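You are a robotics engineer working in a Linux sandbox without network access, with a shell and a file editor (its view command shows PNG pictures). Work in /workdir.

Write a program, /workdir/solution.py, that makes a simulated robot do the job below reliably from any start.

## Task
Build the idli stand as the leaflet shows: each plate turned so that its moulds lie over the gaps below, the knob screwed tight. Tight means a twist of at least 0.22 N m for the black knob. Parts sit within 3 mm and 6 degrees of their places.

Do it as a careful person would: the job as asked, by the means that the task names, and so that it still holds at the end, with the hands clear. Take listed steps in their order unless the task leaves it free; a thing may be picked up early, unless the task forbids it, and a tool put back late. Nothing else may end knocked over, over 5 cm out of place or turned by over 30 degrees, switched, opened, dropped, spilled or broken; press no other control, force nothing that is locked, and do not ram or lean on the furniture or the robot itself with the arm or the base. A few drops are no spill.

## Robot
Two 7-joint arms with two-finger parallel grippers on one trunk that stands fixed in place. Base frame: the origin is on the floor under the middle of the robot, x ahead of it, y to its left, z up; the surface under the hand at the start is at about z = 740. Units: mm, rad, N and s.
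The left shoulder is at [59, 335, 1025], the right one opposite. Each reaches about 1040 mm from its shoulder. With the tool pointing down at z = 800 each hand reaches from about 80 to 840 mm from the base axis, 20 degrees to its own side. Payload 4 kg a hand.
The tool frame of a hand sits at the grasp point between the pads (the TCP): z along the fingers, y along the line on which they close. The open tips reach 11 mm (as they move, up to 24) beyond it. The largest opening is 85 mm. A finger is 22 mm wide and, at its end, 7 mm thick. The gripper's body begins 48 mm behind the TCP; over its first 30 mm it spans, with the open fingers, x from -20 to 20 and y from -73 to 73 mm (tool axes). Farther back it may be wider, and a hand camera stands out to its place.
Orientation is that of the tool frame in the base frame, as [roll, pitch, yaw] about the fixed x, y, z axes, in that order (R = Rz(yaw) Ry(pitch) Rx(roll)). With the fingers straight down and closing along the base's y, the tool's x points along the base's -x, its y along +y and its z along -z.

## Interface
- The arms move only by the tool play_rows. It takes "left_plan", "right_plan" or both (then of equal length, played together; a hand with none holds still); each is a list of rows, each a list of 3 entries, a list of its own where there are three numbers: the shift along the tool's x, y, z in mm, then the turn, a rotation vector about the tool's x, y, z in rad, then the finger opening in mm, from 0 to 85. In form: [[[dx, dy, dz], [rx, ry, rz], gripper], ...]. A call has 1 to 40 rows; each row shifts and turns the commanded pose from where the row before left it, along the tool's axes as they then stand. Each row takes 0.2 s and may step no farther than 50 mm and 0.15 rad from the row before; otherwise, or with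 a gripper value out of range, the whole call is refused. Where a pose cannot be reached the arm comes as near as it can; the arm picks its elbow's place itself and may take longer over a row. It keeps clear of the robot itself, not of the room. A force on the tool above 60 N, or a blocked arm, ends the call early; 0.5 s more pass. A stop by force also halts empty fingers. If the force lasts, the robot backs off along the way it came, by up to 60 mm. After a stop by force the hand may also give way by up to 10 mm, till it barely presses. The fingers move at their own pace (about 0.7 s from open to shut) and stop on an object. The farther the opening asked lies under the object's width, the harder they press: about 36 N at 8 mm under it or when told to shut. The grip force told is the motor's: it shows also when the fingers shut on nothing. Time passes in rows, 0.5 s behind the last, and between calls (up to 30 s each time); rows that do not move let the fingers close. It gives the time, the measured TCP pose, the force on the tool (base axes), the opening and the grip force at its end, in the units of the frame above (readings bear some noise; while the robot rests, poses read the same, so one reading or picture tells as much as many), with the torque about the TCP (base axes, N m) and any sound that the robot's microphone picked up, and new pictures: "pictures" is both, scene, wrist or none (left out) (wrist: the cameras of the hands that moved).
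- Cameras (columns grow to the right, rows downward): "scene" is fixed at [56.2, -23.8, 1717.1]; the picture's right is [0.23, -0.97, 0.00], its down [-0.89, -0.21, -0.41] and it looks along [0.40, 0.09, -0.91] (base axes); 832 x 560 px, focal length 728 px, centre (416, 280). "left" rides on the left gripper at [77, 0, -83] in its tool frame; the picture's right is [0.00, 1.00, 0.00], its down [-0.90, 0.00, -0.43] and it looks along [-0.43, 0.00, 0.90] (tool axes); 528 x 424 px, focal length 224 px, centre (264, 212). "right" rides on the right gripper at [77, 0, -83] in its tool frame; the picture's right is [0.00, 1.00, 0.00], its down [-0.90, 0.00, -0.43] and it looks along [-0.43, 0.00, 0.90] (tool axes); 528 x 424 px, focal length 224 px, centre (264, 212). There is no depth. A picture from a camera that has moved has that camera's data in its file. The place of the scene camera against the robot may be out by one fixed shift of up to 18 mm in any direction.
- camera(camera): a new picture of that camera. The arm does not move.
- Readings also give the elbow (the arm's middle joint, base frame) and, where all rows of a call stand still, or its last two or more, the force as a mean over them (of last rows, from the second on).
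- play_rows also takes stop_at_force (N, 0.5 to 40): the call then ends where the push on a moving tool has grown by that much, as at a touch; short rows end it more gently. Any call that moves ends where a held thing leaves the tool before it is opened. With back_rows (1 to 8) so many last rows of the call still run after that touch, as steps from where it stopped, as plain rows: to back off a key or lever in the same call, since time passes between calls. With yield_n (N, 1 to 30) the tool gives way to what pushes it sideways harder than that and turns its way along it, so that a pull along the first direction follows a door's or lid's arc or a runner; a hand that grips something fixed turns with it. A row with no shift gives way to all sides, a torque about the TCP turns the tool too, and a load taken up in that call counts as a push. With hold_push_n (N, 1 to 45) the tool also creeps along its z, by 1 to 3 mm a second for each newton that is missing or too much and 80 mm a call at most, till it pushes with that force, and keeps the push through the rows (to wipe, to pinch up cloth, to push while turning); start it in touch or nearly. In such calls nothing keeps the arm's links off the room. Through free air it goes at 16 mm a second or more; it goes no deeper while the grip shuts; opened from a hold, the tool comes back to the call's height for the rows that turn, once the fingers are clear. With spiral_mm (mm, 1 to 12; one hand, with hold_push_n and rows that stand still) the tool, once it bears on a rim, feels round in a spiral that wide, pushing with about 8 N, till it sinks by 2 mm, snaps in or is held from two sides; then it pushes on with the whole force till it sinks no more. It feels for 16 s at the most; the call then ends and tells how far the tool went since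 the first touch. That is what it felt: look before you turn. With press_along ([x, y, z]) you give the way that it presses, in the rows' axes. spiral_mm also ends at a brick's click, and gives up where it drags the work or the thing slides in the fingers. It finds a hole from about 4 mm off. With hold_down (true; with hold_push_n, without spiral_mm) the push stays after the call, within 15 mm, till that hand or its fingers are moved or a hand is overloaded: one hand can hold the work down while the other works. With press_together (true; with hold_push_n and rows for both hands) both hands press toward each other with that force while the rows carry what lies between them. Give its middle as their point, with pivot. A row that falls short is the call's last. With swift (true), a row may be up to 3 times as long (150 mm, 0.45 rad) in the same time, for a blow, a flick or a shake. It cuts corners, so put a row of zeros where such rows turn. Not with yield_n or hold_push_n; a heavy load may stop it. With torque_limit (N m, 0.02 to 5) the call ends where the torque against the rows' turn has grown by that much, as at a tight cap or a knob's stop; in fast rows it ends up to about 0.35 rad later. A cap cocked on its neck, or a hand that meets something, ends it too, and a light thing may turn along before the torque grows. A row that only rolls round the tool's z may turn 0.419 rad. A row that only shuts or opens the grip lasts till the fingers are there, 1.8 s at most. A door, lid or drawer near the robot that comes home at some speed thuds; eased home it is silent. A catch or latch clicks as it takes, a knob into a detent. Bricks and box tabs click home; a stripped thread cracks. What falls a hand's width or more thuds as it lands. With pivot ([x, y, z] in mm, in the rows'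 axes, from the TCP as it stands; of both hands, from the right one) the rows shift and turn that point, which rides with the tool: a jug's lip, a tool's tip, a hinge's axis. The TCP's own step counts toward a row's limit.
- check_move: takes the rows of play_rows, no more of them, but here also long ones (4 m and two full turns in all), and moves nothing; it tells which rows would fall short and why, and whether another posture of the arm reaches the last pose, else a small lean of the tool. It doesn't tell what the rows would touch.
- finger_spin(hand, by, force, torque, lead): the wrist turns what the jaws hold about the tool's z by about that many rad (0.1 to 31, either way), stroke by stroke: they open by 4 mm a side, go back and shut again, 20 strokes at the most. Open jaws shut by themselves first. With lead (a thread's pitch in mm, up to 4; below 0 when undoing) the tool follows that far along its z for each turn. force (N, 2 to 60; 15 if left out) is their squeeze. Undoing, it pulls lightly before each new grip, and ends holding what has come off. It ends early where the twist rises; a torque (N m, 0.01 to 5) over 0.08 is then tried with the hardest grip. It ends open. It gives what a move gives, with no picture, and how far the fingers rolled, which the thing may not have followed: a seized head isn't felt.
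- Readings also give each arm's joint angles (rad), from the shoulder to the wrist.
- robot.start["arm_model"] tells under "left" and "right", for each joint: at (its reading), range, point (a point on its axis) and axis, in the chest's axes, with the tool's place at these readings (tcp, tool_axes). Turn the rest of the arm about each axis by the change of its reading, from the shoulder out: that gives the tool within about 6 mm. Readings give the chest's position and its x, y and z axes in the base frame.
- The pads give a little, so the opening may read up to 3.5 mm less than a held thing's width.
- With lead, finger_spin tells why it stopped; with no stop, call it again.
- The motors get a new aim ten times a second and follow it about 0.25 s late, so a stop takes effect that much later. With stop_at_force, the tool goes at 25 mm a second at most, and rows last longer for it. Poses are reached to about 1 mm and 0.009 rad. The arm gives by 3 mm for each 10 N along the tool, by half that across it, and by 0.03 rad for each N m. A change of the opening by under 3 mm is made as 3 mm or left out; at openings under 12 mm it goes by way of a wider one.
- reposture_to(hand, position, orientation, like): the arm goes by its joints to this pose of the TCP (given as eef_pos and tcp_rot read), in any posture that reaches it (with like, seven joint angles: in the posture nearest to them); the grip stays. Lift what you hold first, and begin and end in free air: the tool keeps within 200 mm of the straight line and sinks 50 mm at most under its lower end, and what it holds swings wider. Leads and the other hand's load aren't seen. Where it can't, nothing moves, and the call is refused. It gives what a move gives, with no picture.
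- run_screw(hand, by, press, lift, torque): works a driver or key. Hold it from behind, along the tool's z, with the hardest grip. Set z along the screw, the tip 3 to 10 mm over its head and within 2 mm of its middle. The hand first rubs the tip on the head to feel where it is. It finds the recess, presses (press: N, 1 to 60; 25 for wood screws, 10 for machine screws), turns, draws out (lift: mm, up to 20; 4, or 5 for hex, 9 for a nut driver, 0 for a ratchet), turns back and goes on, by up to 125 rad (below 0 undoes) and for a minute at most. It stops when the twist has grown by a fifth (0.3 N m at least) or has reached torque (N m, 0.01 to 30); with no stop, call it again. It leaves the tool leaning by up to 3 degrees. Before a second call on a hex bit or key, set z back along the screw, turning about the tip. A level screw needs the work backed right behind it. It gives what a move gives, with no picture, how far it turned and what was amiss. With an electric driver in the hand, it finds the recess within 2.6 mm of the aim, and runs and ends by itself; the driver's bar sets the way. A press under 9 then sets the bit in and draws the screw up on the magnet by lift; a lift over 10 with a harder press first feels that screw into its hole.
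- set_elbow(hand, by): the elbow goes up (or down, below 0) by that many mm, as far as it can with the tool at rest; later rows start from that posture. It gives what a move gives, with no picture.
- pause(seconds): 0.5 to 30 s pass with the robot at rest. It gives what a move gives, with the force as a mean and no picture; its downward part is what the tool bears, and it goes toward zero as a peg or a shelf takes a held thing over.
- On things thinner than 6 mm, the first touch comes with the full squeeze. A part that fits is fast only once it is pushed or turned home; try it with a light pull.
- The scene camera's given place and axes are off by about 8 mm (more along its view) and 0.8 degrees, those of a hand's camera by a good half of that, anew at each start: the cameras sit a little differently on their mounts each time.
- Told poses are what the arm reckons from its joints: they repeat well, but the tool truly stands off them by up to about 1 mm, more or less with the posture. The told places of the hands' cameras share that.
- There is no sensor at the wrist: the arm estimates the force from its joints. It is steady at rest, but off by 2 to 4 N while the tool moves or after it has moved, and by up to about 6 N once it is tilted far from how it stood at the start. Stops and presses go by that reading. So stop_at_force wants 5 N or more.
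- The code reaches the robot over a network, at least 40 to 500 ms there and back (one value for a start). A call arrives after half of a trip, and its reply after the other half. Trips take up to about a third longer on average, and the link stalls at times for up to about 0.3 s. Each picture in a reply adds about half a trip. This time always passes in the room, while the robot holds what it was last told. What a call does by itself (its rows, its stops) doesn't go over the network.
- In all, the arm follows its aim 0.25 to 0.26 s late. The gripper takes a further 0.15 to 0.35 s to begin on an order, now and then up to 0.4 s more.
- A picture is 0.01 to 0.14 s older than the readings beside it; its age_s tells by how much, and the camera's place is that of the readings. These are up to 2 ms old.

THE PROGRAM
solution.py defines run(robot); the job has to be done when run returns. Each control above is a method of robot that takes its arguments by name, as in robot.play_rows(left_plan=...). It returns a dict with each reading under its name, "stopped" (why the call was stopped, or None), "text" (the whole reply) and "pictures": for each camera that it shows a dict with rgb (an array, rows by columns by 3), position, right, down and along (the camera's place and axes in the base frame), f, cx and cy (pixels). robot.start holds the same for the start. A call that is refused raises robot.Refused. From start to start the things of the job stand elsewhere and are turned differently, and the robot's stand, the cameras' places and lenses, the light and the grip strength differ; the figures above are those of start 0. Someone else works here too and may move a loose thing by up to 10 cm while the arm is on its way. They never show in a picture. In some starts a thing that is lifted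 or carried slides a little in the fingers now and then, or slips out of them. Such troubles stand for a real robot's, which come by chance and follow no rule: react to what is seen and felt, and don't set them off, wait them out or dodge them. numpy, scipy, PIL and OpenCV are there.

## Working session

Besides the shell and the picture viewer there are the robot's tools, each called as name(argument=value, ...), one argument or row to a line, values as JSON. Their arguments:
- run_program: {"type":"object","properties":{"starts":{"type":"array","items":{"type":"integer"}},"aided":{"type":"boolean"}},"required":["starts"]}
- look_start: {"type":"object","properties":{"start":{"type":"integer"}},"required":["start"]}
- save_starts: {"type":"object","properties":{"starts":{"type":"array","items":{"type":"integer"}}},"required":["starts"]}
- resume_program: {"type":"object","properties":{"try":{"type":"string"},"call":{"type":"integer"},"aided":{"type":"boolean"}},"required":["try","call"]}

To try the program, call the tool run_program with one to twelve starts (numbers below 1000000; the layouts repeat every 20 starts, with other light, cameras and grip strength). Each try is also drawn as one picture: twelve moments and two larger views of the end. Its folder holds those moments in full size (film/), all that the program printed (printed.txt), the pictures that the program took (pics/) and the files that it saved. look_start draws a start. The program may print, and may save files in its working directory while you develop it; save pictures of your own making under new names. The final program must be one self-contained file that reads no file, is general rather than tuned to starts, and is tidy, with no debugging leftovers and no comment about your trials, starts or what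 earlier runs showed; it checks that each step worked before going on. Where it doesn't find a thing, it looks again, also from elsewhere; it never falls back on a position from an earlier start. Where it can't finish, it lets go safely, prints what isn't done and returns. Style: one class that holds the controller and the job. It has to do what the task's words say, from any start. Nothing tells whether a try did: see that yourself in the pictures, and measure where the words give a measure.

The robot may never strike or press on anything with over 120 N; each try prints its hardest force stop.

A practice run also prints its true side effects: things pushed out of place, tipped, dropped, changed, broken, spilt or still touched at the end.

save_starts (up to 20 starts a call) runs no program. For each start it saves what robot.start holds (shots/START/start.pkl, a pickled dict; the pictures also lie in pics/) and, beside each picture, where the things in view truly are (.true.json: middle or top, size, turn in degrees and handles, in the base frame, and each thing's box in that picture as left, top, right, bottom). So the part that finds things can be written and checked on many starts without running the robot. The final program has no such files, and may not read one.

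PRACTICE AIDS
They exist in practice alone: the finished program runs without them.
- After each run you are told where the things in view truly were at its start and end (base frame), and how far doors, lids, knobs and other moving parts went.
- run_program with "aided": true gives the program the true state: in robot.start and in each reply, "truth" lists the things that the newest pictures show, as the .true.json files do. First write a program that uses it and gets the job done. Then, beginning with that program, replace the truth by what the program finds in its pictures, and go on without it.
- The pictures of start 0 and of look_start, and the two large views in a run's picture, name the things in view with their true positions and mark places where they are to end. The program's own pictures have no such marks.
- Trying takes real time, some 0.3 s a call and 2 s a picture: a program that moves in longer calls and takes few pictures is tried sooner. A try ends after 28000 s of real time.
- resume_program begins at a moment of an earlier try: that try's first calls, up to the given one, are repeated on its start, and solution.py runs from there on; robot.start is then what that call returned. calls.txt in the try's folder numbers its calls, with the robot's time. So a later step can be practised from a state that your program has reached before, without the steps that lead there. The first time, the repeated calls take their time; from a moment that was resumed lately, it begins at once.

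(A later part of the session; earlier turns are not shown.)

View /workdir/dev/o1.png

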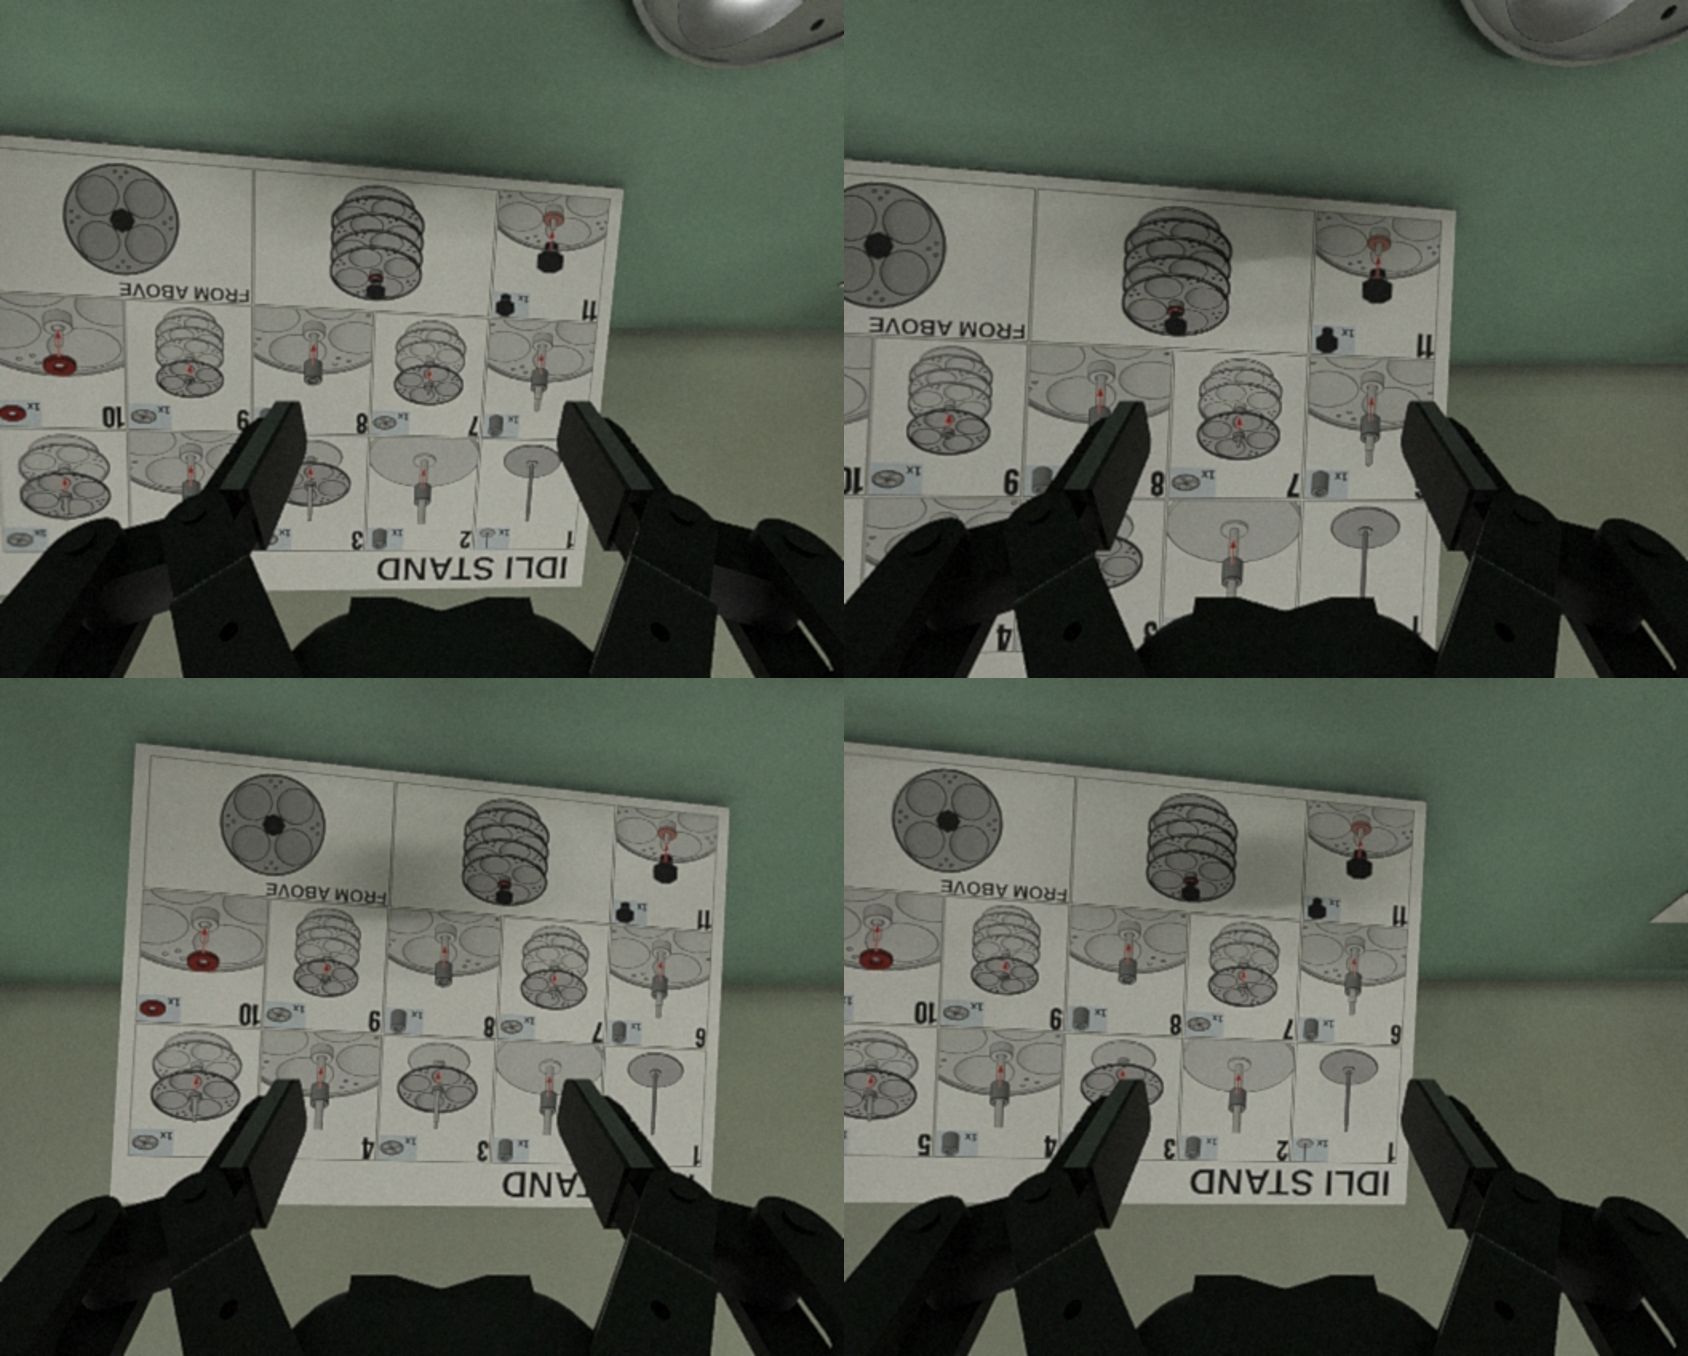

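View /workdir/dev/o2.png

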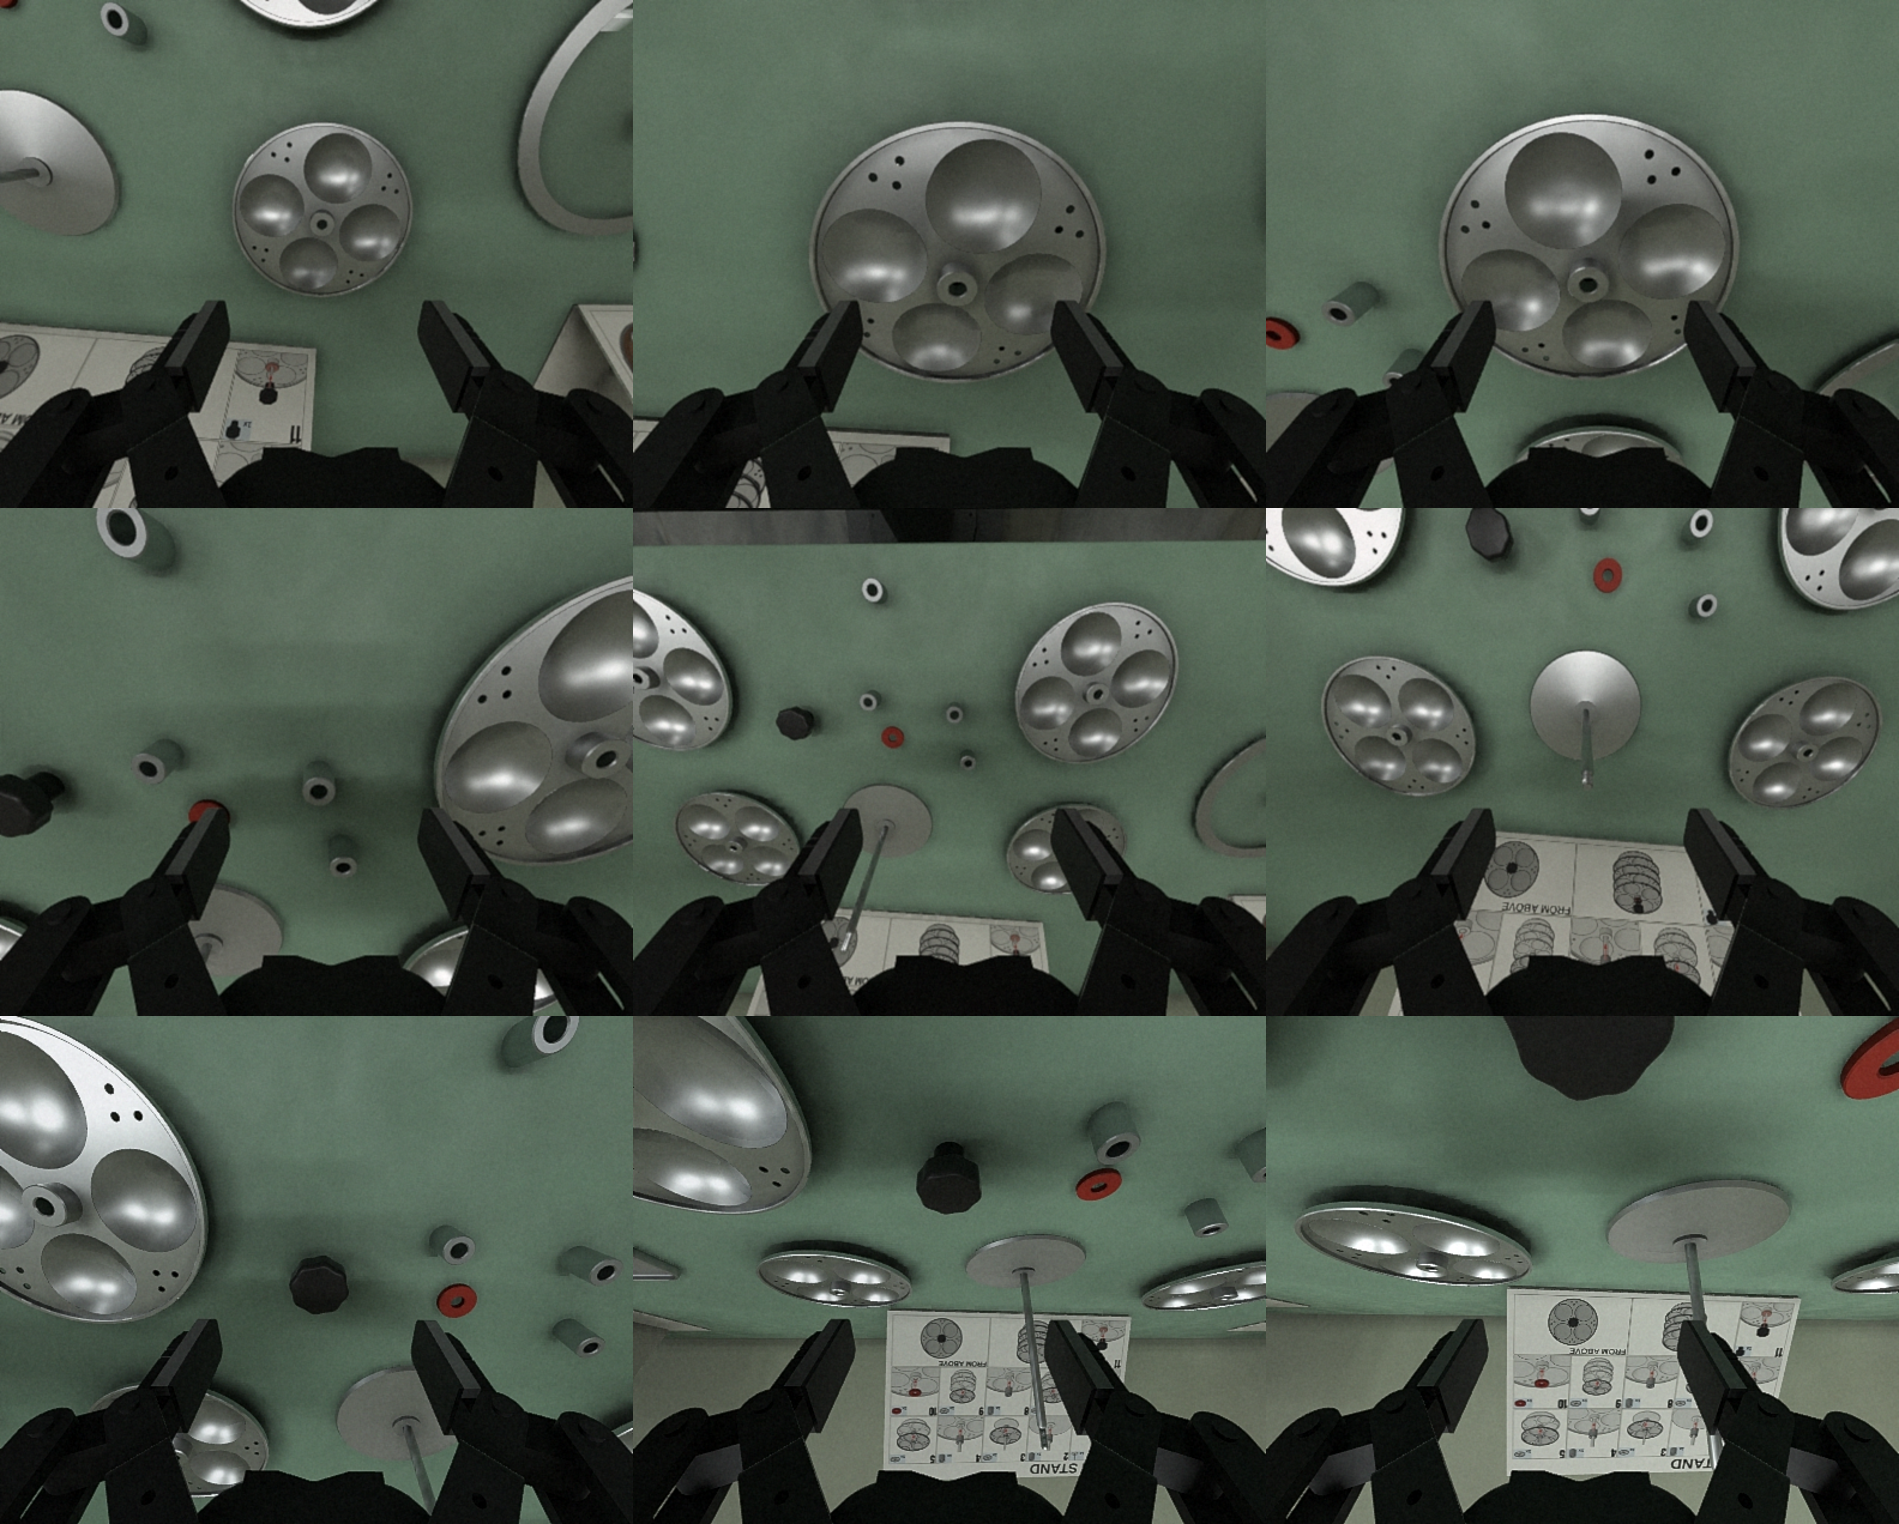

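```bash
cd /workdir; cat > dev/lib0.py <<'E'
import numpy as np, pickle
from scipy.spatial.transform import Rotation as Rot
def R_of(rpy): return Rot.from_euler('xyz',rpy).as_matrix()
def down(yaw=0,lean=0):
    return Rot.from_euler('z',yaw).as_matrix()@Rot.from_euler('y',-lean).as_matrix()@np.diag([-1.,1,-1])
class J:
    def __init__(s,robot):
        s.r=robot; s.st=robot.start; s.log=[]; s.g={'left':85,'right':85}
    def pose(s,h): return np.array(s.st[h+'_eef_pos']),R_of(s.st[h+'_tcp_rot'])
    def brief(s,h,tag=''):
        t=s.st; print(tag,h,t['clock'],t[h+'_eef_pos'],np.round(t[h+'_tcp_rot'],4),'F',t[h+'_ft_force'],'T',t[h+'_ft_torque'],'gap',t[h+'_finger_gap'],t[h+'_grasp_force'],'q',t[h+'_joint angles'],t['stopped'],'|',[l for l in t['text'].split('\n') if not l.startswith(('left','right','chest','clock'))])
    def pic(s,h,tag,cam=None):
        c=s.r.camera(camera=cam or h); s.log.append((tag,cam or h,c)); s.st=c; return c
    def go(s,h,p,R,g=None,pic=None,step=45,**k):
        if g is not None: s.g[h]=g
        p0,R0=s.pose(h); p=np.array(p,float)
        rv=Rot.from_matrix(R0.T@R).as_rotvec()
        n=int(max(np.linalg.norm(p-p0)/step,np.linalg.norm(rv)/0.14))+1
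        rows=[];Rc=R0
        for i in range(n):
            rows.append([list(Rc.T@(p-p0)/n),list(rv/n),s.g[h]]); Rc=Rc@Rot.from_rotvec(rv/n).as_matrix()
        s.st=s.r.play_rows(**{h+'_plan':rows},**k)
        s.brief(h,'go %s'%np.round(p,1))
        if pic:
            s.st=s.r.pause(seconds=0.5); s.pic(h,pic)
    def grip(s,h,g):
        s.g[h]=g; s.st=s.r.play_rows(**{h+'_plan':[[[0,0,0],[0,0,0],g]]}); s.brief(h,'grip %s'%g)
    def save(s): pickle.dump(s.log,open('log.pkl','wb'))
E
cat dev/lib0.py > solution.py; cat >> solution.py <<'E'
def run(robot):
    j=J(robot); L='left'
    j.go(L,[333,221,900],down(0,0),pic='cal')
    for yaw,lean,z in[(0,0,830),(0,0,790),(1.0,0,800),(2.0,0,800),(1,0.3,810),(0,0.55,810),(-0.8,0.55,810),(-0.8,0,800),(-0.8,0.8,830)]:
        j.go(L,[333,221,z],down(yaw,lean),pic='cal')
    j.go(L,[333,221,850],down(-0.5,0))
    for g in (60,40,18,0):
        j.grip(L,g); j.pic(L,'fing%d'%g); j.pic(L,'scene','scene')
    j.grip(L,85)
    j.go(L,[400,79,850],down(0,0))
    j.go(L,[400,79,790],down(0,0),pic='sl')
    j.go(L,[460,7,800],down(0,0),pic='wash')
    j.go(L,[450,7,940],down(0,0))
    j.go(L,[509,-12,940],down(0,0),pic='rod')
    j.go(L,[550,-12,940],down(0,0),pic='rod')
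    j.go(L,[550,-12,890],down(0,0),pic='rod')
    j.go(L,[550,-12,960],down(0,0))
    j.go(L,[480,0,960],down(-0.5,0.6))
    j.go(L,[490,0,900],down(-0.5,1.0),pic='rodside')
    j.go(L,[509,-12,910],down(-0.5,1.1),pic='rodside')
    j.go(L,[470,10,910],down(-0.5,0.7))
    j.go(L,[470,10,810],down(-0.5,0.7),pic='footside')
    j.go(L,[470,10,970],down(-0.5,0.7))
    j.go(L,[450,250,1000],down(0,0))
    R='right'
    j.go(R,[420,-89,850],down(0,0))
    j.go(R,[420,-89,800],down(0,0),pic='knob')
    j.go(R,[362,-89,850],down(1.2,0.6))
    j.go(R,[362,-89,810],down(0.1,0.7),pic='knob')
    j.go(R,[362,-89,900],down(0.1,0.5))
    j.go(R,[430,-200,980],down(1.5,0.0))
    # look at the other hand from the side
    j.go(R,[450,-100,1030],down(1.57,1.1),pic='hand')
    j.grip(L,18)
    j.go(L,[450,110,1000],down(0,0))
    j.pic(R,'hand')
    j.go(L,[450,110,930],down(0,0))
    j.pic(R,'hand')
    j.go(L,[450,110,1000],down(1.57,0))
    j.pic(R,'hand')
    j.grip(L,85); j.pic(R,'hand')
    j.save()
E
```

```text
(no output)
```

run_program(
  starts=[0],
)

```text
start 0: the program crashed; ended at 3 s after 3 calls; force stops 0; side effects: none; picture: runs/003_start0/film.png
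truly, at the start (base frame, mm): idli stand foot middle [509.0, -12.0, 823.0], turned -93.0 degrees; spacer sleeve middle [341.0, -10.0, 751.0], turned 113.0 degrees; idli plate middle [333.0, 221.0, 752.0], turned 105.0 degrees; spacer sleeve middle [354.0, 79.0, 751.0], turned 94.0 degrees; idli plate middle [316.0, -232.0, 752.0], turned -91.0 degrees; spacer sleeve middle [410.0, 94.0, 751.0], turned -153.0 degrees; idli plate middle [550.0, 231.0, 752.0], turned 74.0 degrees; spacer sleeve middle [243.0, 7.0, 751.0], turned -111.0 degrees; idli plate middle [532.0, -213.0, 752.0], turned 132.0 degrees; red washer middle [386.0, 7.0, 742.0], turned -23.0 degrees; black knob middle [362.0, -89.0, 755.0], turned 169.0 degrees; chilli chutney middle [480.0, -431.0, 757.0], turned -65.0 degrees; samosa middle [400.0, -430.0, 757.0], turned 21.0 degrees; leaflet middle [787.0, 8.0, 873.0], turned -96.0 degrees; steel tray middle [395.0, -470.0, 745.0], turned 90.0 degrees; samosa middle [315.0, -431.0, 757.0], turned 7.0 degrees
truly, at the end (base frame, mm): idli stand foot middle [509.0, -12.0, 823.0], turned -93.0 degrees; spacer sleeve middle [341.0, -10.0, 751.0], turned 113.0 degrees; idli plate middle [333.0, 221.0, 752.0], turned 105.0 degrees; spacer sleeve middle [354.0, 79.0, 751.0], turned 94.0 degrees; idli plate middle [316.0, -232.0, 752.0], turned -91.0 degrees; spacer sleeve middle [410.0, 94.0, 751.0], turned -153.0 degrees; idli plate middle [550.0, 231.0, 752.0], turned 74.0 degrees; spacer sleeve middle [243.0, 7.0, 751.0], turned -111.0 degrees; idli plate middle [532.0, -213.0, 752.0], turned 132.0 degrees; red washer middle [386.0, 7.0, 742.0], turned -23.0 degrees; black knob middle [362.0, -89.0, 755.0], turned 169.0 degrees; fennel cup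 middle [290.0, 490.0, 761.0], turned 170.0 degrees; chilli chutney middle [480.0, -431.0, 757.0], turned -65.0 degrees; spice tin lid middle [465.0, 490.0, 756.0], turned 90.0 degrees; samosa middle [400.0, -430.0, 757.0], turned 21.0 degrees; leaflet middle [787.0, 8.0, 873.0], turned -96.0 degrees
go [333. 221. 900.] left 1.8 [332.6, 221.2, 899.7] [-3.142  0.004 -3.14 ] F [-1.1, 0.7, 0.9] T [-0.22, -0.12, -0.05] gap 85.3 0.0 q [-0.297, 0.281, -0.812, 2.182, 0.291, 0.782, 2.438] None | []
Traceback (most recent call last):
  File "solution.py", line 33, in run
    j.go(L,[333,221,z],down(yaw,lean),pic='cal')
    ~~~~^^^^^^^^^^^^^^^^^^^^^^^^^^^^^^^^^^^^^^^^
  File "solution.py", line 16, in go
    p0,R0=s.pose(h); p=np.array(p,float)
          ~~~~~~^^^
  File "solution.py", line 9, in pose
    def pose(s,h): return np.array(s.st[h+'_eef_pos']),R_of(s.st[h+'_tcp_rot'])
                                   ~~~~^^^^^^^^^^^^^^
KeyError: 'left_eef_pos'
```

```bash
cd /workdir; for f in dev/lib0.py solution.py; do sed -i 's/c=s.r.camera(camera=cam or h); s.log.append((tag,cam or h,c)); s.st=c; return c/c=s.r.camera(camera=cam or h); s.log.append((tag,cam or h,c["pictures"][cam or h],{k:v for k,v in s.st.items() if k!="pictures"})); return c/' $f; done; python3 -c "
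import pickle;l=pickle.load(open('runs/002_start0/log.pkl','rb'));c=l[0][1];print(c.keys(),c['text'],{k:v for k,v in c['pictures']['left'].items() if k!='rgb'},c['pictures']['left']['rgb'].dtype)"
```

```text
dict_keys(['stopped', 'text', 'taken', 'pictures']) taken {'position': array([ 452. ,   99.3, 1035.7]), 'right': array([9.e-04, 1.e+00, 2.e-03]), 'down': array([ 0.5859, -0.0022,  0.8104]), 'along': array([ 8.104e-01,  5.000e-04, -5.859e-01]), 'f': 223.8, 'cx': 264.0, 'cy': 212.0, 'age_s': 0.031} uint8
```

run_program(
  starts=[0],
)

```text
start 0: the program ran to its end; ended at 107 s after 97 calls; force stops 0; side effects: none; picture: runs/004_start0/film.png
truly, at the start (base frame, mm): idli stand foot middle [509.0, -12.0, 823.0], turned -93.0 degrees; spacer sleeve middle [341.0, -10.0, 751.0], turned 113.0 degrees; idli plate middle [333.0, 221.0, 752.0], turned 105.0 degrees; spacer sleeve middle [354.0, 79.0, 751.0], turned 94.0 degrees; idli plate middle [316.0, -232.0, 752.0], turned -91.0 degrees; spacer sleeve middle [410.0, 94.0, 751.0], turned -153.0 degrees; idli plate middle [550.0, 231.0, 752.0], turned 74.0 degrees; spacer sleeve middle [243.0, 7.0, 751.0], turned -111.0 degrees; idli plate middle [532.0, -213.0, 752.0], turned 132.0 degrees; red washer middle [386.0, 7.0, 742.0], turned -23.0 degrees; black knob middle [362.0, -89.0, 755.0], turned 169.0 degrees; chilli chutney middle [480.0, -431.0, 757.0], turned -65.0 degrees; samosa middle [400.0, -430.0, 757.0], turned 21.0 degrees; leaflet middle [787.0, 8.0, 873.0], turned -96.0 degrees; steel tray middle [395.0, -470.0, 745.0], turned 90.0 degrees; samosa middle [315.0, -431.0, 757.0], turned 7.0 degrees
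truly, at the end (base frame, mm): idli stand foot middle [509.0, -13.0, 823.0], turned -93.0 degrees; spacer sleeve middle [341.0, -10.0, 751.0], turned 113.0 degrees; idli plate middle [333.0, 221.0, 752.0], turned 105.0 degrees; spacer sleeve middle [354.0, 79.0, 751.0], turned 94.0 degrees; idli plate middle [316.0, -232.0, 752.0], turned -91.0 degrees; spacer sleeve middle [410.0, 94.0, 751.0], turned -153.0 degrees; idli plate middle [550.0, 231.0, 752.0], turned 74.0 degrees; spacer sleeve middle [243.0, 7.0, 751.0], turned -111.0 degrees; idli plate middle [532.0, -213.0, 752.0], turned 132.0 degrees; red washer middle [386.0, 7.0, 742.0], turned -23.0 degrees; black knob middle [362.0, -89.0, 755.0], turned 169.0 degrees; leaflet middle [787.0, 8.0, 873.0], turned -96.0 degrees; chilli chutney middle [480.0, -431.0, 757.0], turned -65.0 degrees; samosa middle [400.0, -430.0, 757.0], turned 21.0 degrees; samosa middle [315.0, -431.0, 757.0], turned 7.0 degrees; steel tray middle [395.0, -470.0, 745.0], turned 90.0 degrees
.4, 1000.0] [-3.14  0.   -3.14] F [-2.4, -0.3, 1.6] T [-0.11, -0.11, 0.0] gap 85.3 0.0 q [-0.658, 0.707, -1.492, 1.686, 0.712, 1.431, 2.213] None | []
go [420. -89. 850.] right 76.5 [421.0, -89.7, 850.5] [ 3.14   0.    -3.141] F [0.2, 3.2, 0.3] T [-0.49, -0.01, 0.08] gap 85.3 0.2 q [0.096, 0.67, -0.742, 1.819, 0.574, 0.88, 2.033] None | []
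go [420. -89. 800.] right 77.6 [419.1, -88.9, 799.5] [-3.141 -0.004  3.142] F [1.5, 0.0, 0.3] T [-0.01, 0.27, 0.12] gap 85.3 0.1 q [0.15, 0.754, -0.667, 1.866, 0.658, 0.757, 1.958] None | []
go [362. -89. 850.] right 82.5 [362.4, -88.4, 849.0] [-3.134  0.595 -1.942] F [-2.1, 0.9, 0.0] T [-0.34, -0.29, -0.1] gap 85.3 0.0 q [0.297, 0.419, -0.035, 2.463, 1.246, -0.452, 2.712] None | []
go [362. -89. 810.] right 83.9 [363.2, -87.9, 843.8] [-3.131  0.609 -2.096] F [-1.6, 1.5, -2.3] T [-0.11, -0.31, -0.05] gap 85.3 0.1 q [0.262, 0.44, -0.178, 2.532, 0.689, -0.424, 3.067] None | []
go [362. -89. 900.] right 87.9 [361.9, -88.8, 900.1] [-3.142  0.492 -3.046] F [-0.1, 1.4, -2.5] T [-0.18, -0.17, 0.02] gap 85.3 0.1 q [1.881, 0.412, 1.196, 2.335, -0.284, 0.262, 2.705] None | []
go [ 430. -200.  980.] right 93.3 [430.8, -199.2, 979.9] [-3.136  0.    -1.637] F [0.2, 1.6, -0.4] T [-0.3, -0.02, 0.09] gap 85.3 0.1 q [-0.333, 1.302, -2.126, 1.747, 1.173, 2.042, 3.06] None | []
go [ 450. -100. 1030.] right 95.9 [442.9, -130.7, 1015.9] [ 3.126  0.764 -1.607] F [0.8, -0.6, -1.5] T [0.01, 0.01, 0.16] gap 85.3 0.1 q [-0.225, 1.778, -2.82, 1.892, 1.405, 2.051, 3.06] None | []
grip 18 left 98.9 [448.3, 250.2, 999.9] [ 3.141  0.    -3.14 ] F [-1.3, 0.0, 1.9] T [0.0, -0.06, 0.06] gap 18.5 0.0 q [-0.656, 0.707, -1.491, 1.686, 0.712, 1.433, 2.211] None | []
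go [ 450.  110. 1000.] left 100.4 [451.1, 109.6, 999.5] [ 3.138 -0.004 -3.14 ] F [-1.7, 2.2, 1.1] T [-0.38, -0.11, -0.18] gap 18.5 0.0 q [-0.204, 0.737, -1.337, 1.515, 0.717, 1.461, 1.986] None | []
go [450. 110. 930.] left 101.7 [450.0, 109.9, 929.8] [ 3.139e+00 -2.000e-03 -3.140e+00] F [-0.8, 1.9, 0.0] T [-0.4, 0.02, -0.19] gap 18.5 0.1 q [-0.194, 0.813, -1.278, 1.653, 0.806, 1.306, 1.908] None | []
go [ 450.  110. 1000.] left 105.0 [449.6, 110.4, 1000.6] [-3.135e+00 -3.000e-03 -1.576e+00] F [-0.7, 0.1, 0.0] T [-0.07, -0.03, -0.11] gap 18.5 0.1 q [-0.08, 0.527, -0.937, 1.536, 0.438, 1.293, 0.665] None | []
grip 85 left 106.8 [449.7, 110.3, 999.6] [-3.135e+00 -3.000e-03 -1.574e+00] F [-0.7, 0.1, 0.0] T [0.0, 0.02, -0.2] gap 85.3 0.0 q [-0.08, 0.527, -0.937, 1.538, 0.438, 1.292, 0.663] None | []
```

```bash
cd /workdir; cut -c1-260 runs/004_start0/printed.txt | head -36; cat > dev/u.py <<'E'
import pickle,numpy as np,cv2
from PIL import Image,ImageDraw
def load(run): return pickle.load(open(f'/workdir/runs/{run}/log.pkl','rb'))
def sheet(ims,out,cols=3,scale=1.0,gamma=1.0,labels=None):
    o=[]
    for k,i in enumerate(ims):
        if gamma!=1: i=(255*(i/255.)**gamma).astype(np.uint8)
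        i=Image.fromarray(np.ascontiguousarray(i)); i=i.resize((int(i.width*scale),int(i.height*scale)),Image.BICUBIC).convert('RGB')
        if labels: ImageDraw.Draw(i).text((3,3),str(labels[k]),fill=(255,255,0))
        o.append(i)
    w=max(i.width for i in o);h=max(i.height for i in o); rows=(len(o)+cols-1)//cols
    im=Image.new('RGB',(w*cols,h*rows))
    for k,i in enumerate(o): im.paste(i,((k%cols)*w,(k//cols)*h))
    im.save(out)
E
cd dev; python3 -c "
from u import *
l=load('004_start0'); print([(i,x[0]) for i,x in enumerate(l)])
s=[i for i,x in enumerate(l) if x[0] in('sl','wash','rod','rodside','footside','knob','hand')]
sheet([l[i][2]['rgb'] for i in s[:12]],'o1.png',3,1.0,0.7,s)
"
```

```text
go [333. 221. 900.] left 1.8 [332.9, 220.5, 900.0] [-3.142  0.004 -3.14 ] F [-1.0, 0.9, 0.4] T [-0.26, -0.12, -0.12] gap 85.3 0.0 q [-0.295, 0.281, -0.812, 2.18, 0.291, 0.785, 2.436] None | []
go [333. 221. 830.] left 4.2 [333.1, 221.4, 829.4] [-3.142e+00 -2.000e-03  3.141e+00] F [-1.7, 0.8, 0.5] T [-0.2, -0.09, -0.06] gap 85.3 0.0 q [-0.124, 0.452, -0.644, 2.283, 0.522, 0.553, 2.217] None | []
go [333. 221. 790.] left 6.6 [332.3, 220.7, 790.2] [-3.14e+00 -2.00e-03 -3.14e+00] F [-1.7, 0.1, 2.0] T [0.04, -0.06, -0.16] gap 85.3 0.1 q [0.002, 0.543, -0.497, 2.327, 0.665, 0.408, 2.08] None | []
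go [333. 221. 800.] left 10.2 [333.5, 221.5, 800.7] [ 3.14   0.    -2.134] F [-1.0, -0.2, 1.1] T [-0.04, 0.04, -0.02] gap 85.3 0.0 q [0.18, 0.468, -0.251, 2.32, 0.305, 0.386, 1.445] None | []
go [333. 221. 800.] left 13.9 [333.4, 221.2, 799.3] [-3.140e+00 -2.000e-03 -1.141e+00] F [-1.7, -0.2, 0.1] T [0.14, -0.06, -0.13] gap 85.3 0.0 q [0.377, 0.452, 0.003, 2.332, -0.005, 0.356, 0.773] None | []
go [333. 221. 810.] left 17.5 [332.6, 220.9, 810.2] [-3.14  0.3  -2.14] F [-2.5, -0.1, 0.0] T [0.16, -0.11, -0.18] gap 85.3 0.1 q [0.808, 0.457, 0.152, 2.349, 0.581, 0.433, 0.929] None | []
go [333. 221. 810.] left 21.4 [333.2, 220.7, 810.3] [-3.107  0.414 -2.599] F [-1.2, -1.4, 1.2] T [0.15, 0.22, -0.06] gap 85.3 0.1 q [0.503, 0.483, -0.375, 2.529, 1.527, 0.569, 0.297] None | []
go [333. 221. 810.] left 23.9 [333.1, 220.4, 810.3] [-3.107  0.416 -2.616] F [-1.9, -1.4, 0.7] T [0.02, -0.08, -0.11] gap 85.3 0.2 q [0.298, 0.552, -0.658, 2.527, 1.539, 0.728, 0.281] None | []
go [333. 221. 800.] left 28.3 [332.8, 221.3, 800.3] [-3.136e+00  3.000e-03  2.342e+00] F [-1.8, -0.3, 1.2] T [-0.05, -0.04, 0.01] gap 85.3 0.0 q [-0.483, 1.098, -1.464, 2.306, 1.269, 1.178, 2.204] None | []
go [333. 221. 830.] left 30.9 [333.4, 221.1, 811.1] [3.14  0.281 2.337] F [-1.6, 0.5, 0.4] T [-0.13, 0.01, -0.11] gap 85.3 0.0 q [-0.658, 1.037, -1.504, 2.531, 1.578, 0.969, 2.011] None | []
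go [333. 221. 850.] left 33.7 [333.8, 220.6, 850.4] [-3.135e+00  3.000e-03  2.646e+00] F [-1.5, 0.9, -0.6] T [-0.23, -0.14, -0.22] gap 85.3 0.1 q [-0.546, 0.918, -1.515, 2.248, 1.059, 1.134, 2.068] None | []
grip 60 left 35.0 [333.8, 220.6, 850.2] [-3.134  0.004  2.644] F [-1.6, 1.0, -0.5] T [-0.23, -0.14, -0.18] gap 60.3 0.0 q [-0.545, 0.92, -1.513, 2.246, 1.059, 1.136, 2.07] None | []
grip 40 left 36.7 [333.8, 220.6, 850.2] [-3.135e+00  3.000e-03  2.646e+00] F [-1.7, 0.9, -0.5] T [-0.21, -0.15, -0.18] gap 40.3 0.0 q [-0.546, 0.92, -1.513, 2.246, 1.059, 1.136, 2.07] None | []
grip 18 left 38.4 [333.8, 220.6, 850.2] [-3.135e+00  3.000e-03  2.646e+00] F [-1.8, 0.9, -0.3] T [-0.22, -0.16, -0.19] gap 18.5 0.0 q [-0.546, 0.92, -1.513, 2.246, 1.059, 1.136, 2.07] None | []
grip 0 left 40.1 [333.8, 220.6, 850.2] [-3.135e+00  3.000e-03  2.646e+00] F [-1.6, 1.0, -0.5] T [-0.23, -0.14, -0.19] gap 0.0 26.1 q [-0.546, 0.92, -1.513, 2.246, 1.059, 1.136, 2.07] None | []
grip 85 left 42.5 [333.8, 220.6, 850.2] [-3.135e+00  3.000e-03  2.646e+00] F [-1.6, 0.9, -0.4] T [-0.22, -0.13, -0.19] gap 85.3 0.2 q [-0.546, 0.92, -1.513, 2.246, 1.059, 1.136, 2.07] None | []
go [400.  79. 850.] left 44.1 [399.5, 78.6, 848.9] [3.135e+00 1.000e-03 3.142e+00] F [-2.0, 1.1, 1.0] T [-0.31, -0.05, -0.16] gap 85.3 0.0 q [-0.08, 0.93, -1.251, 1.847, 0.986, 1.159, 1.607] None | []
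go [400.  79. 790.] left 45.2 [399.2, 79.1, 790.1] [-3.14   0.     3.141] F [-1.3, -0.2, 1.1] T [-0.14, 0.12, -0.02] gap 85.3 0.0 q [-0.04, 1.011, -1.145, 1.902, 1.105, 1.042, 1.531] None | []
go [460.   7. 800.] left 47.8 [459.9, 6.8, 800.0] [ 3.141 -0.005 -3.14 ] F [-2.4, 2.1, 2.1] T [-0.28, -0.17, -0.18] gap 85.3 0.1 q [0.106, 1.101, -1.136, 1.555, 1.049, 1.194, 1.686] None | []
go [450.   7. 940.] left 50.8 [450.1, 7.0, 940.4] [-3.140e+00 -2.000e-03  3.141e+00] F [0.2, -0.3, 0.5] T [-0.23, 0.22, -0.09] gap 85.3 0.1 q [0.08, 0.909, -1.278, 1.426, 0.864, 1.431, 1.787] None | []
go [509. -12. 940.] left 51.8 [508.7, -12.4, 938.6] [ 3.14e+00 -3.00e-03  3.14e+00] F [-1.9, 1.5, 0.1] T [-0.34, -0.1, -0.21] gap 85.3 0.1 q [0.159, 0.997, -1.236, 1.182, 0.915, 1.525, 1.92] None | []
go [550. -12. 940.] left 54.1 [550.2, -13.1, 939.4] [-3.141e+00 -2.000e-03  3.140e+00] F [-2.4, 0.8, 1.0] T [-0.26, -0.25, -0.06] gap 85.3 0.0 q [0.192, 1.04, -1.204, 1.018, 0.934, 1.574, 2.032] None | []
go [550. -12. 890.] left 56.5 [549.5, -11.9, 890.6] [ 3.140e+00  1.000e-03 -3.141e+00] F [-0.1, -0.1, 1.9] T [0.05, 0.14, -0.07] gap 85.3 0.0 q [0.169, 1.094, -1.192, 1.112, 0.979, 1.48, 1.983] None | []
go [550. -12. 960.] left 59.1 [550.6, -11.8, 960.1] [ 3.141e+00  1.000e-03 -3.141e+00] F [0.2, 1.5, 0.6] T [-0.28, 0.13, -0.16] gap 85.3 0.1 q [0.201, 1.014, -1.206, 0.984, 0.918, 1.609, 2.051] None | []
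go [480.   0. 960.] left 60.9 [478.9, -0.1, 960.2] [3.141 0.6   2.639] F [-2.1, 0.1, 0.7] T [-0.12, 0.01, 0.01] gap 85.3 0.0 q [-0.11, 0.712, -1.337, 1.967, 1.45, 0.92, 1.723] None | []
go [490.   0. 900.] left 62.6 [490.0, 0.0, 899.7] [3.141 0.996 2.641] F [-2.5, -1.1, 2.1] T [0.01, 0.17, 0.16] gap 85.3 0.0 q [0.061, 0.949, -1.1, 2.353, 2.428, 1.269, 0.88] None | []
go [509. -12. 910.] left 64.9 [509.8, -11.8, 910.5] [-3.14   1.101  2.644] F [-1.9, -1.0, 0.5] T [-0.02, 0.12, 0.14] gap 85.3 0.1 q [0.086, 0.995, -1.054, 2.339, 2.557, 1.358, 0.841] None | []
go [470.  10. 910.] left 67.7 [470.4, 9.8, 910.3] [-3.131  0.702  2.646] F [-1.1, -1.4, 0.6] T [0.04, 0.06, 0.23] gap 85.3 0.0 q [-0.014, 0.686, -1.112, 2.175, 1.859, 0.784, 1.269] None | []
go [470.  10. 810.] left 68.9 [469.0, 10.4, 809.9] [-3.14   0.696  2.639] F [-1.5, -1.0, 1.8] T [0.05, 0.28, 0.08] gap 85.3 0.1 q [0.105, 0.963, -0.969, 2.244, 2.227, 0.976, 0.991] None | []
go [470.  10. 970.] left 71.9 [469.6, 9.0, 969.8] [3.136 0.702 2.639] F [-2.5, -0.5, 0.2] T [-0.01, -0.15, 0.03] gap 85.3 0.1 q [-0.091, 0.538, -1.19, 2.089, 1.557, 0.719, 1.536] None | []
go [ 450.  250. 1000.] left 74.1 [448.1, 250.4, 1000.0] [-3.14  0.   -3.14] F [-2.4, -0.3, 1.6] T [-0.11, -0.11, 0.0] gap 85.3 0.0 q [-0.658, 0.707, -1.492, 1.686, 0.712, 1.431, 2.213] None | []
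go [420. -89. 850.] right 76.5 [421.0, -89.7, 850.5] [ 3.14   0.    -3.141] F [0.2, 3.2, 0.3] T [-0.49, -0.01, 0.08] gap 85.3 0.2 q [0.096, 0.67, -0.742, 1.819, 0.574, 0.88, 2.033] None | []
go [420. -89. 800.] right 77.6 [419.1, -88.9, 799.5] [-3.141 -0.004  3.142] F [1.5, 0.0, 0.3] T [-0.01, 0.27, 0.12] gap 85.3 0.1 q [0.15, 0.754, -0.667, 1.866, 0.658, 0.757, 1.958] None | []
go [362. -89. 850.] right 82.5 [362.4, -88.4, 849.0] [-3.134  0.595 -1.942] F [-2.1, 0.9, 0.0] T [-0.34, -0.29, -0.1] gap 85.3 0.0 q [0.297, 0.419, -0.035, 2.463, 1.246, -0.452, 2.712] None | []
go [362. -89. 810.] right 83.9 [363.2, -87.9, 843.8] [-3.131  0.609 -2.096] F [-1.6, 1.5, -2.3] T [-0.11, -0.31, -0.05] gap 85.3 0.1 q [0.262, 0.44, -0.178, 2.532, 0.689, -0.424, 3.067] None | []
go [362. -89. 900.] right 87.9 [361.9, -88.8, 900.1] [-3.142  0.492 -3.046] F [-0.1, 1.4, -2.5] T [-0.18, -0.17, 0.02] gap 85.3 0.1 q [1.881, 0.412, 1.196, 2.335, -0.284, 0.262, 2.705] None | []
[(0, 'cal'), (1, 'cal'), (2, 'cal'), (3, 'cal'), (4, 'cal'), (5, 'cal'), (6, 'cal'), (7, 'cal'), (8, 'cal'), (9, 'cal'), (10, 'fing60'), (11, 'scene'), (12, 'fing40'), (13, 'scene'), (14, 'fing18'), (15, 'scene'), (16, 'fing0'), (17, 'scene'), (18, 'sl'), (19, 'wash'), (20, 'rod'), (21, 'rod'), (22, 'rod'), (23, 'rodside'), (24, 'rodside'), (25, 'footside'), (26, 'knob'), (27, 'knob'), (28, 'hand'), (29, 'hand'), (30, 'hand'), (31, 'hand'), (32, 'hand')]
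```

View /workdir/dev/o1.png

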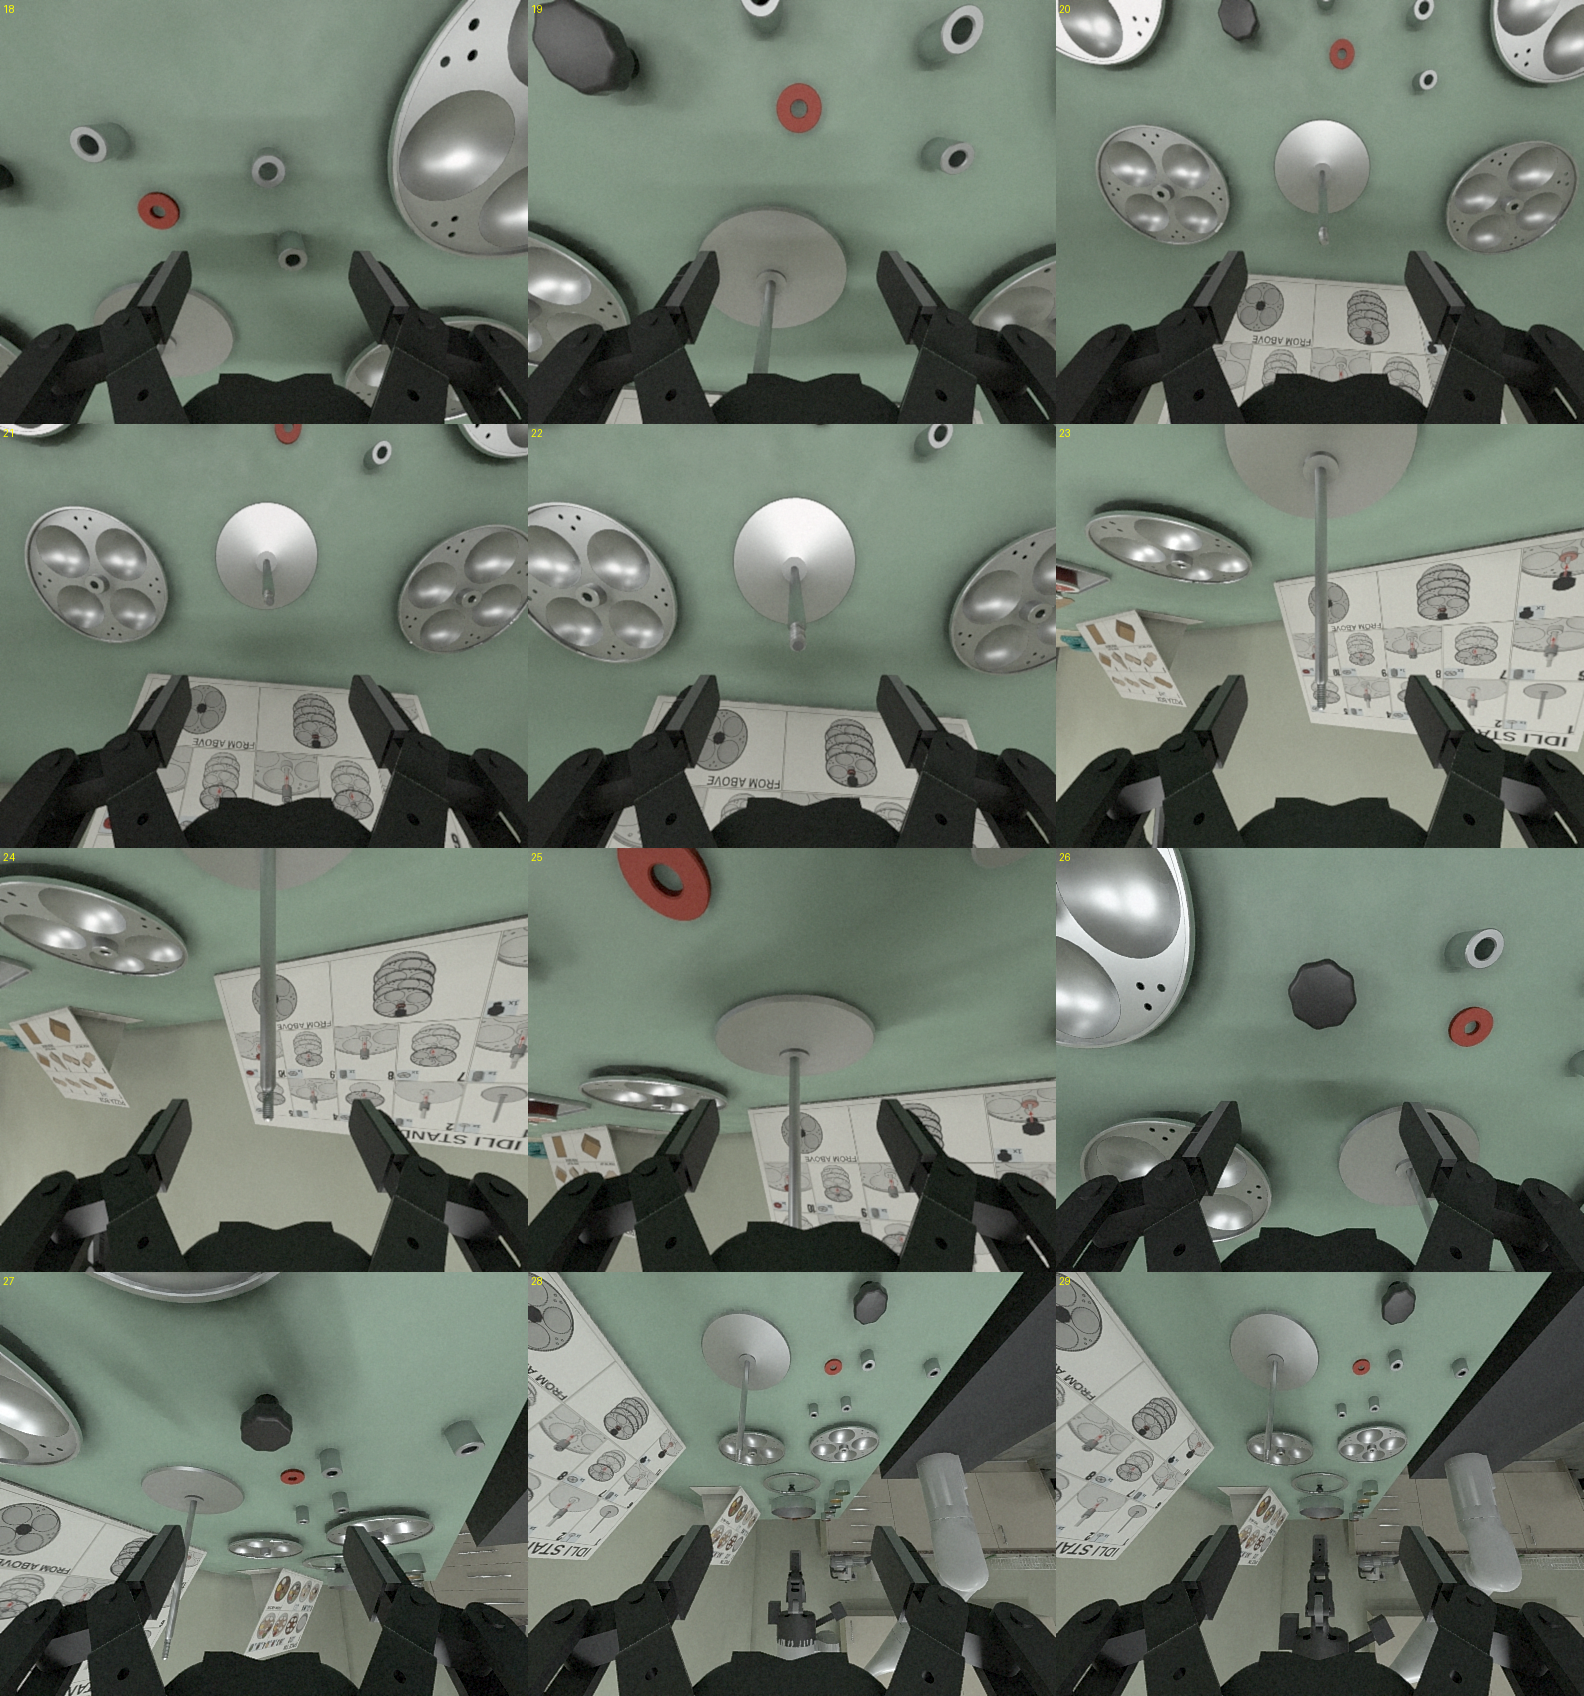

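```bash
cd /workdir/dev; python3 -c "
from u import *
l=load('004_start0')
c=lambda i,x,y,w,s: cv2.resize(l[i][2]['rgb'][y-w:y+w,x-w:x+w],None,fx=s,fy=s,interpolation=cv2.INTER_CUBIC)
sheet([c(24,268,252,30,8),c(23,265,268,30,8),c(25,266,195,30,8),c(23,265,44,30,8),c(29,264,330,80,3),c(30,264,270,80,3),c(31,264,330,80,3),c(32,264,330,80,3)],'o1.png',4,1.0,0.6)
for i in (23,24,25,29,30): print(i,{k:v for k,v in l[i][2].items() if k!='rgb'})
"
```

```text
23 {'position': array([391.6,  53.5, 880. ]), 'right': array([4.805e-01, 8.770e-01, 1.000e-04]), 'down': array([ 0.1126, -0.0618,  0.9917]), 'along': array([ 0.8698, -0.4765, -0.1285]), 'f': 223.8, 'cx': 264.0, 'cy': 212.0, 'age_s': 0.039}
24 {'position': array([413. ,  40.3, 879.3]), 'right': array([ 0.4801,  0.8772, -0.0014]), 'down': array([ 0.0213, -0.0101,  0.9997]), 'along': array([ 0.8769, -0.4801, -0.0235]), 'f': 223.8, 'cx': 264.0, 'cy': 212.0, 'age_s': 0.04}
25 {'position': array([370.3,  64.6, 824.9]), 'right': array([ 0.4829,  0.8757, -0.002 ]), 'down': array([ 0.3661, -0.1998,  0.9088]), 'along': array([ 0.7954, -0.4397, -0.4171]), 'f': 223.8, 'cx': 264.0, 'cy': 212.0, 'age_s': 0.045}
29 {'position': array([ 439.9, -244.4, 1023.3]), 'right': array([-0.9996,  0.028 ,  0.0117]), 'down': array([0.0209, 0.3549, 0.9347]), 'along': array([ 0.022 ,  0.9345, -0.3552]), 'f': 223.8, 'cx': 264.0, 'cy': 212.0, 'age_s': 0.046}
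30 {'position': array([ 440. , -244.3, 1023.2]), 'right': array([-0.9996,  0.0278,  0.0119]), 'down': array([0.021 , 0.3546, 0.9348]), 'along': array([ 0.0218,  0.9346, -0.355 ]), 'f': 223.8, 'cx': 264.0, 'cy': 212.0, 'age_s': 0.038}
```

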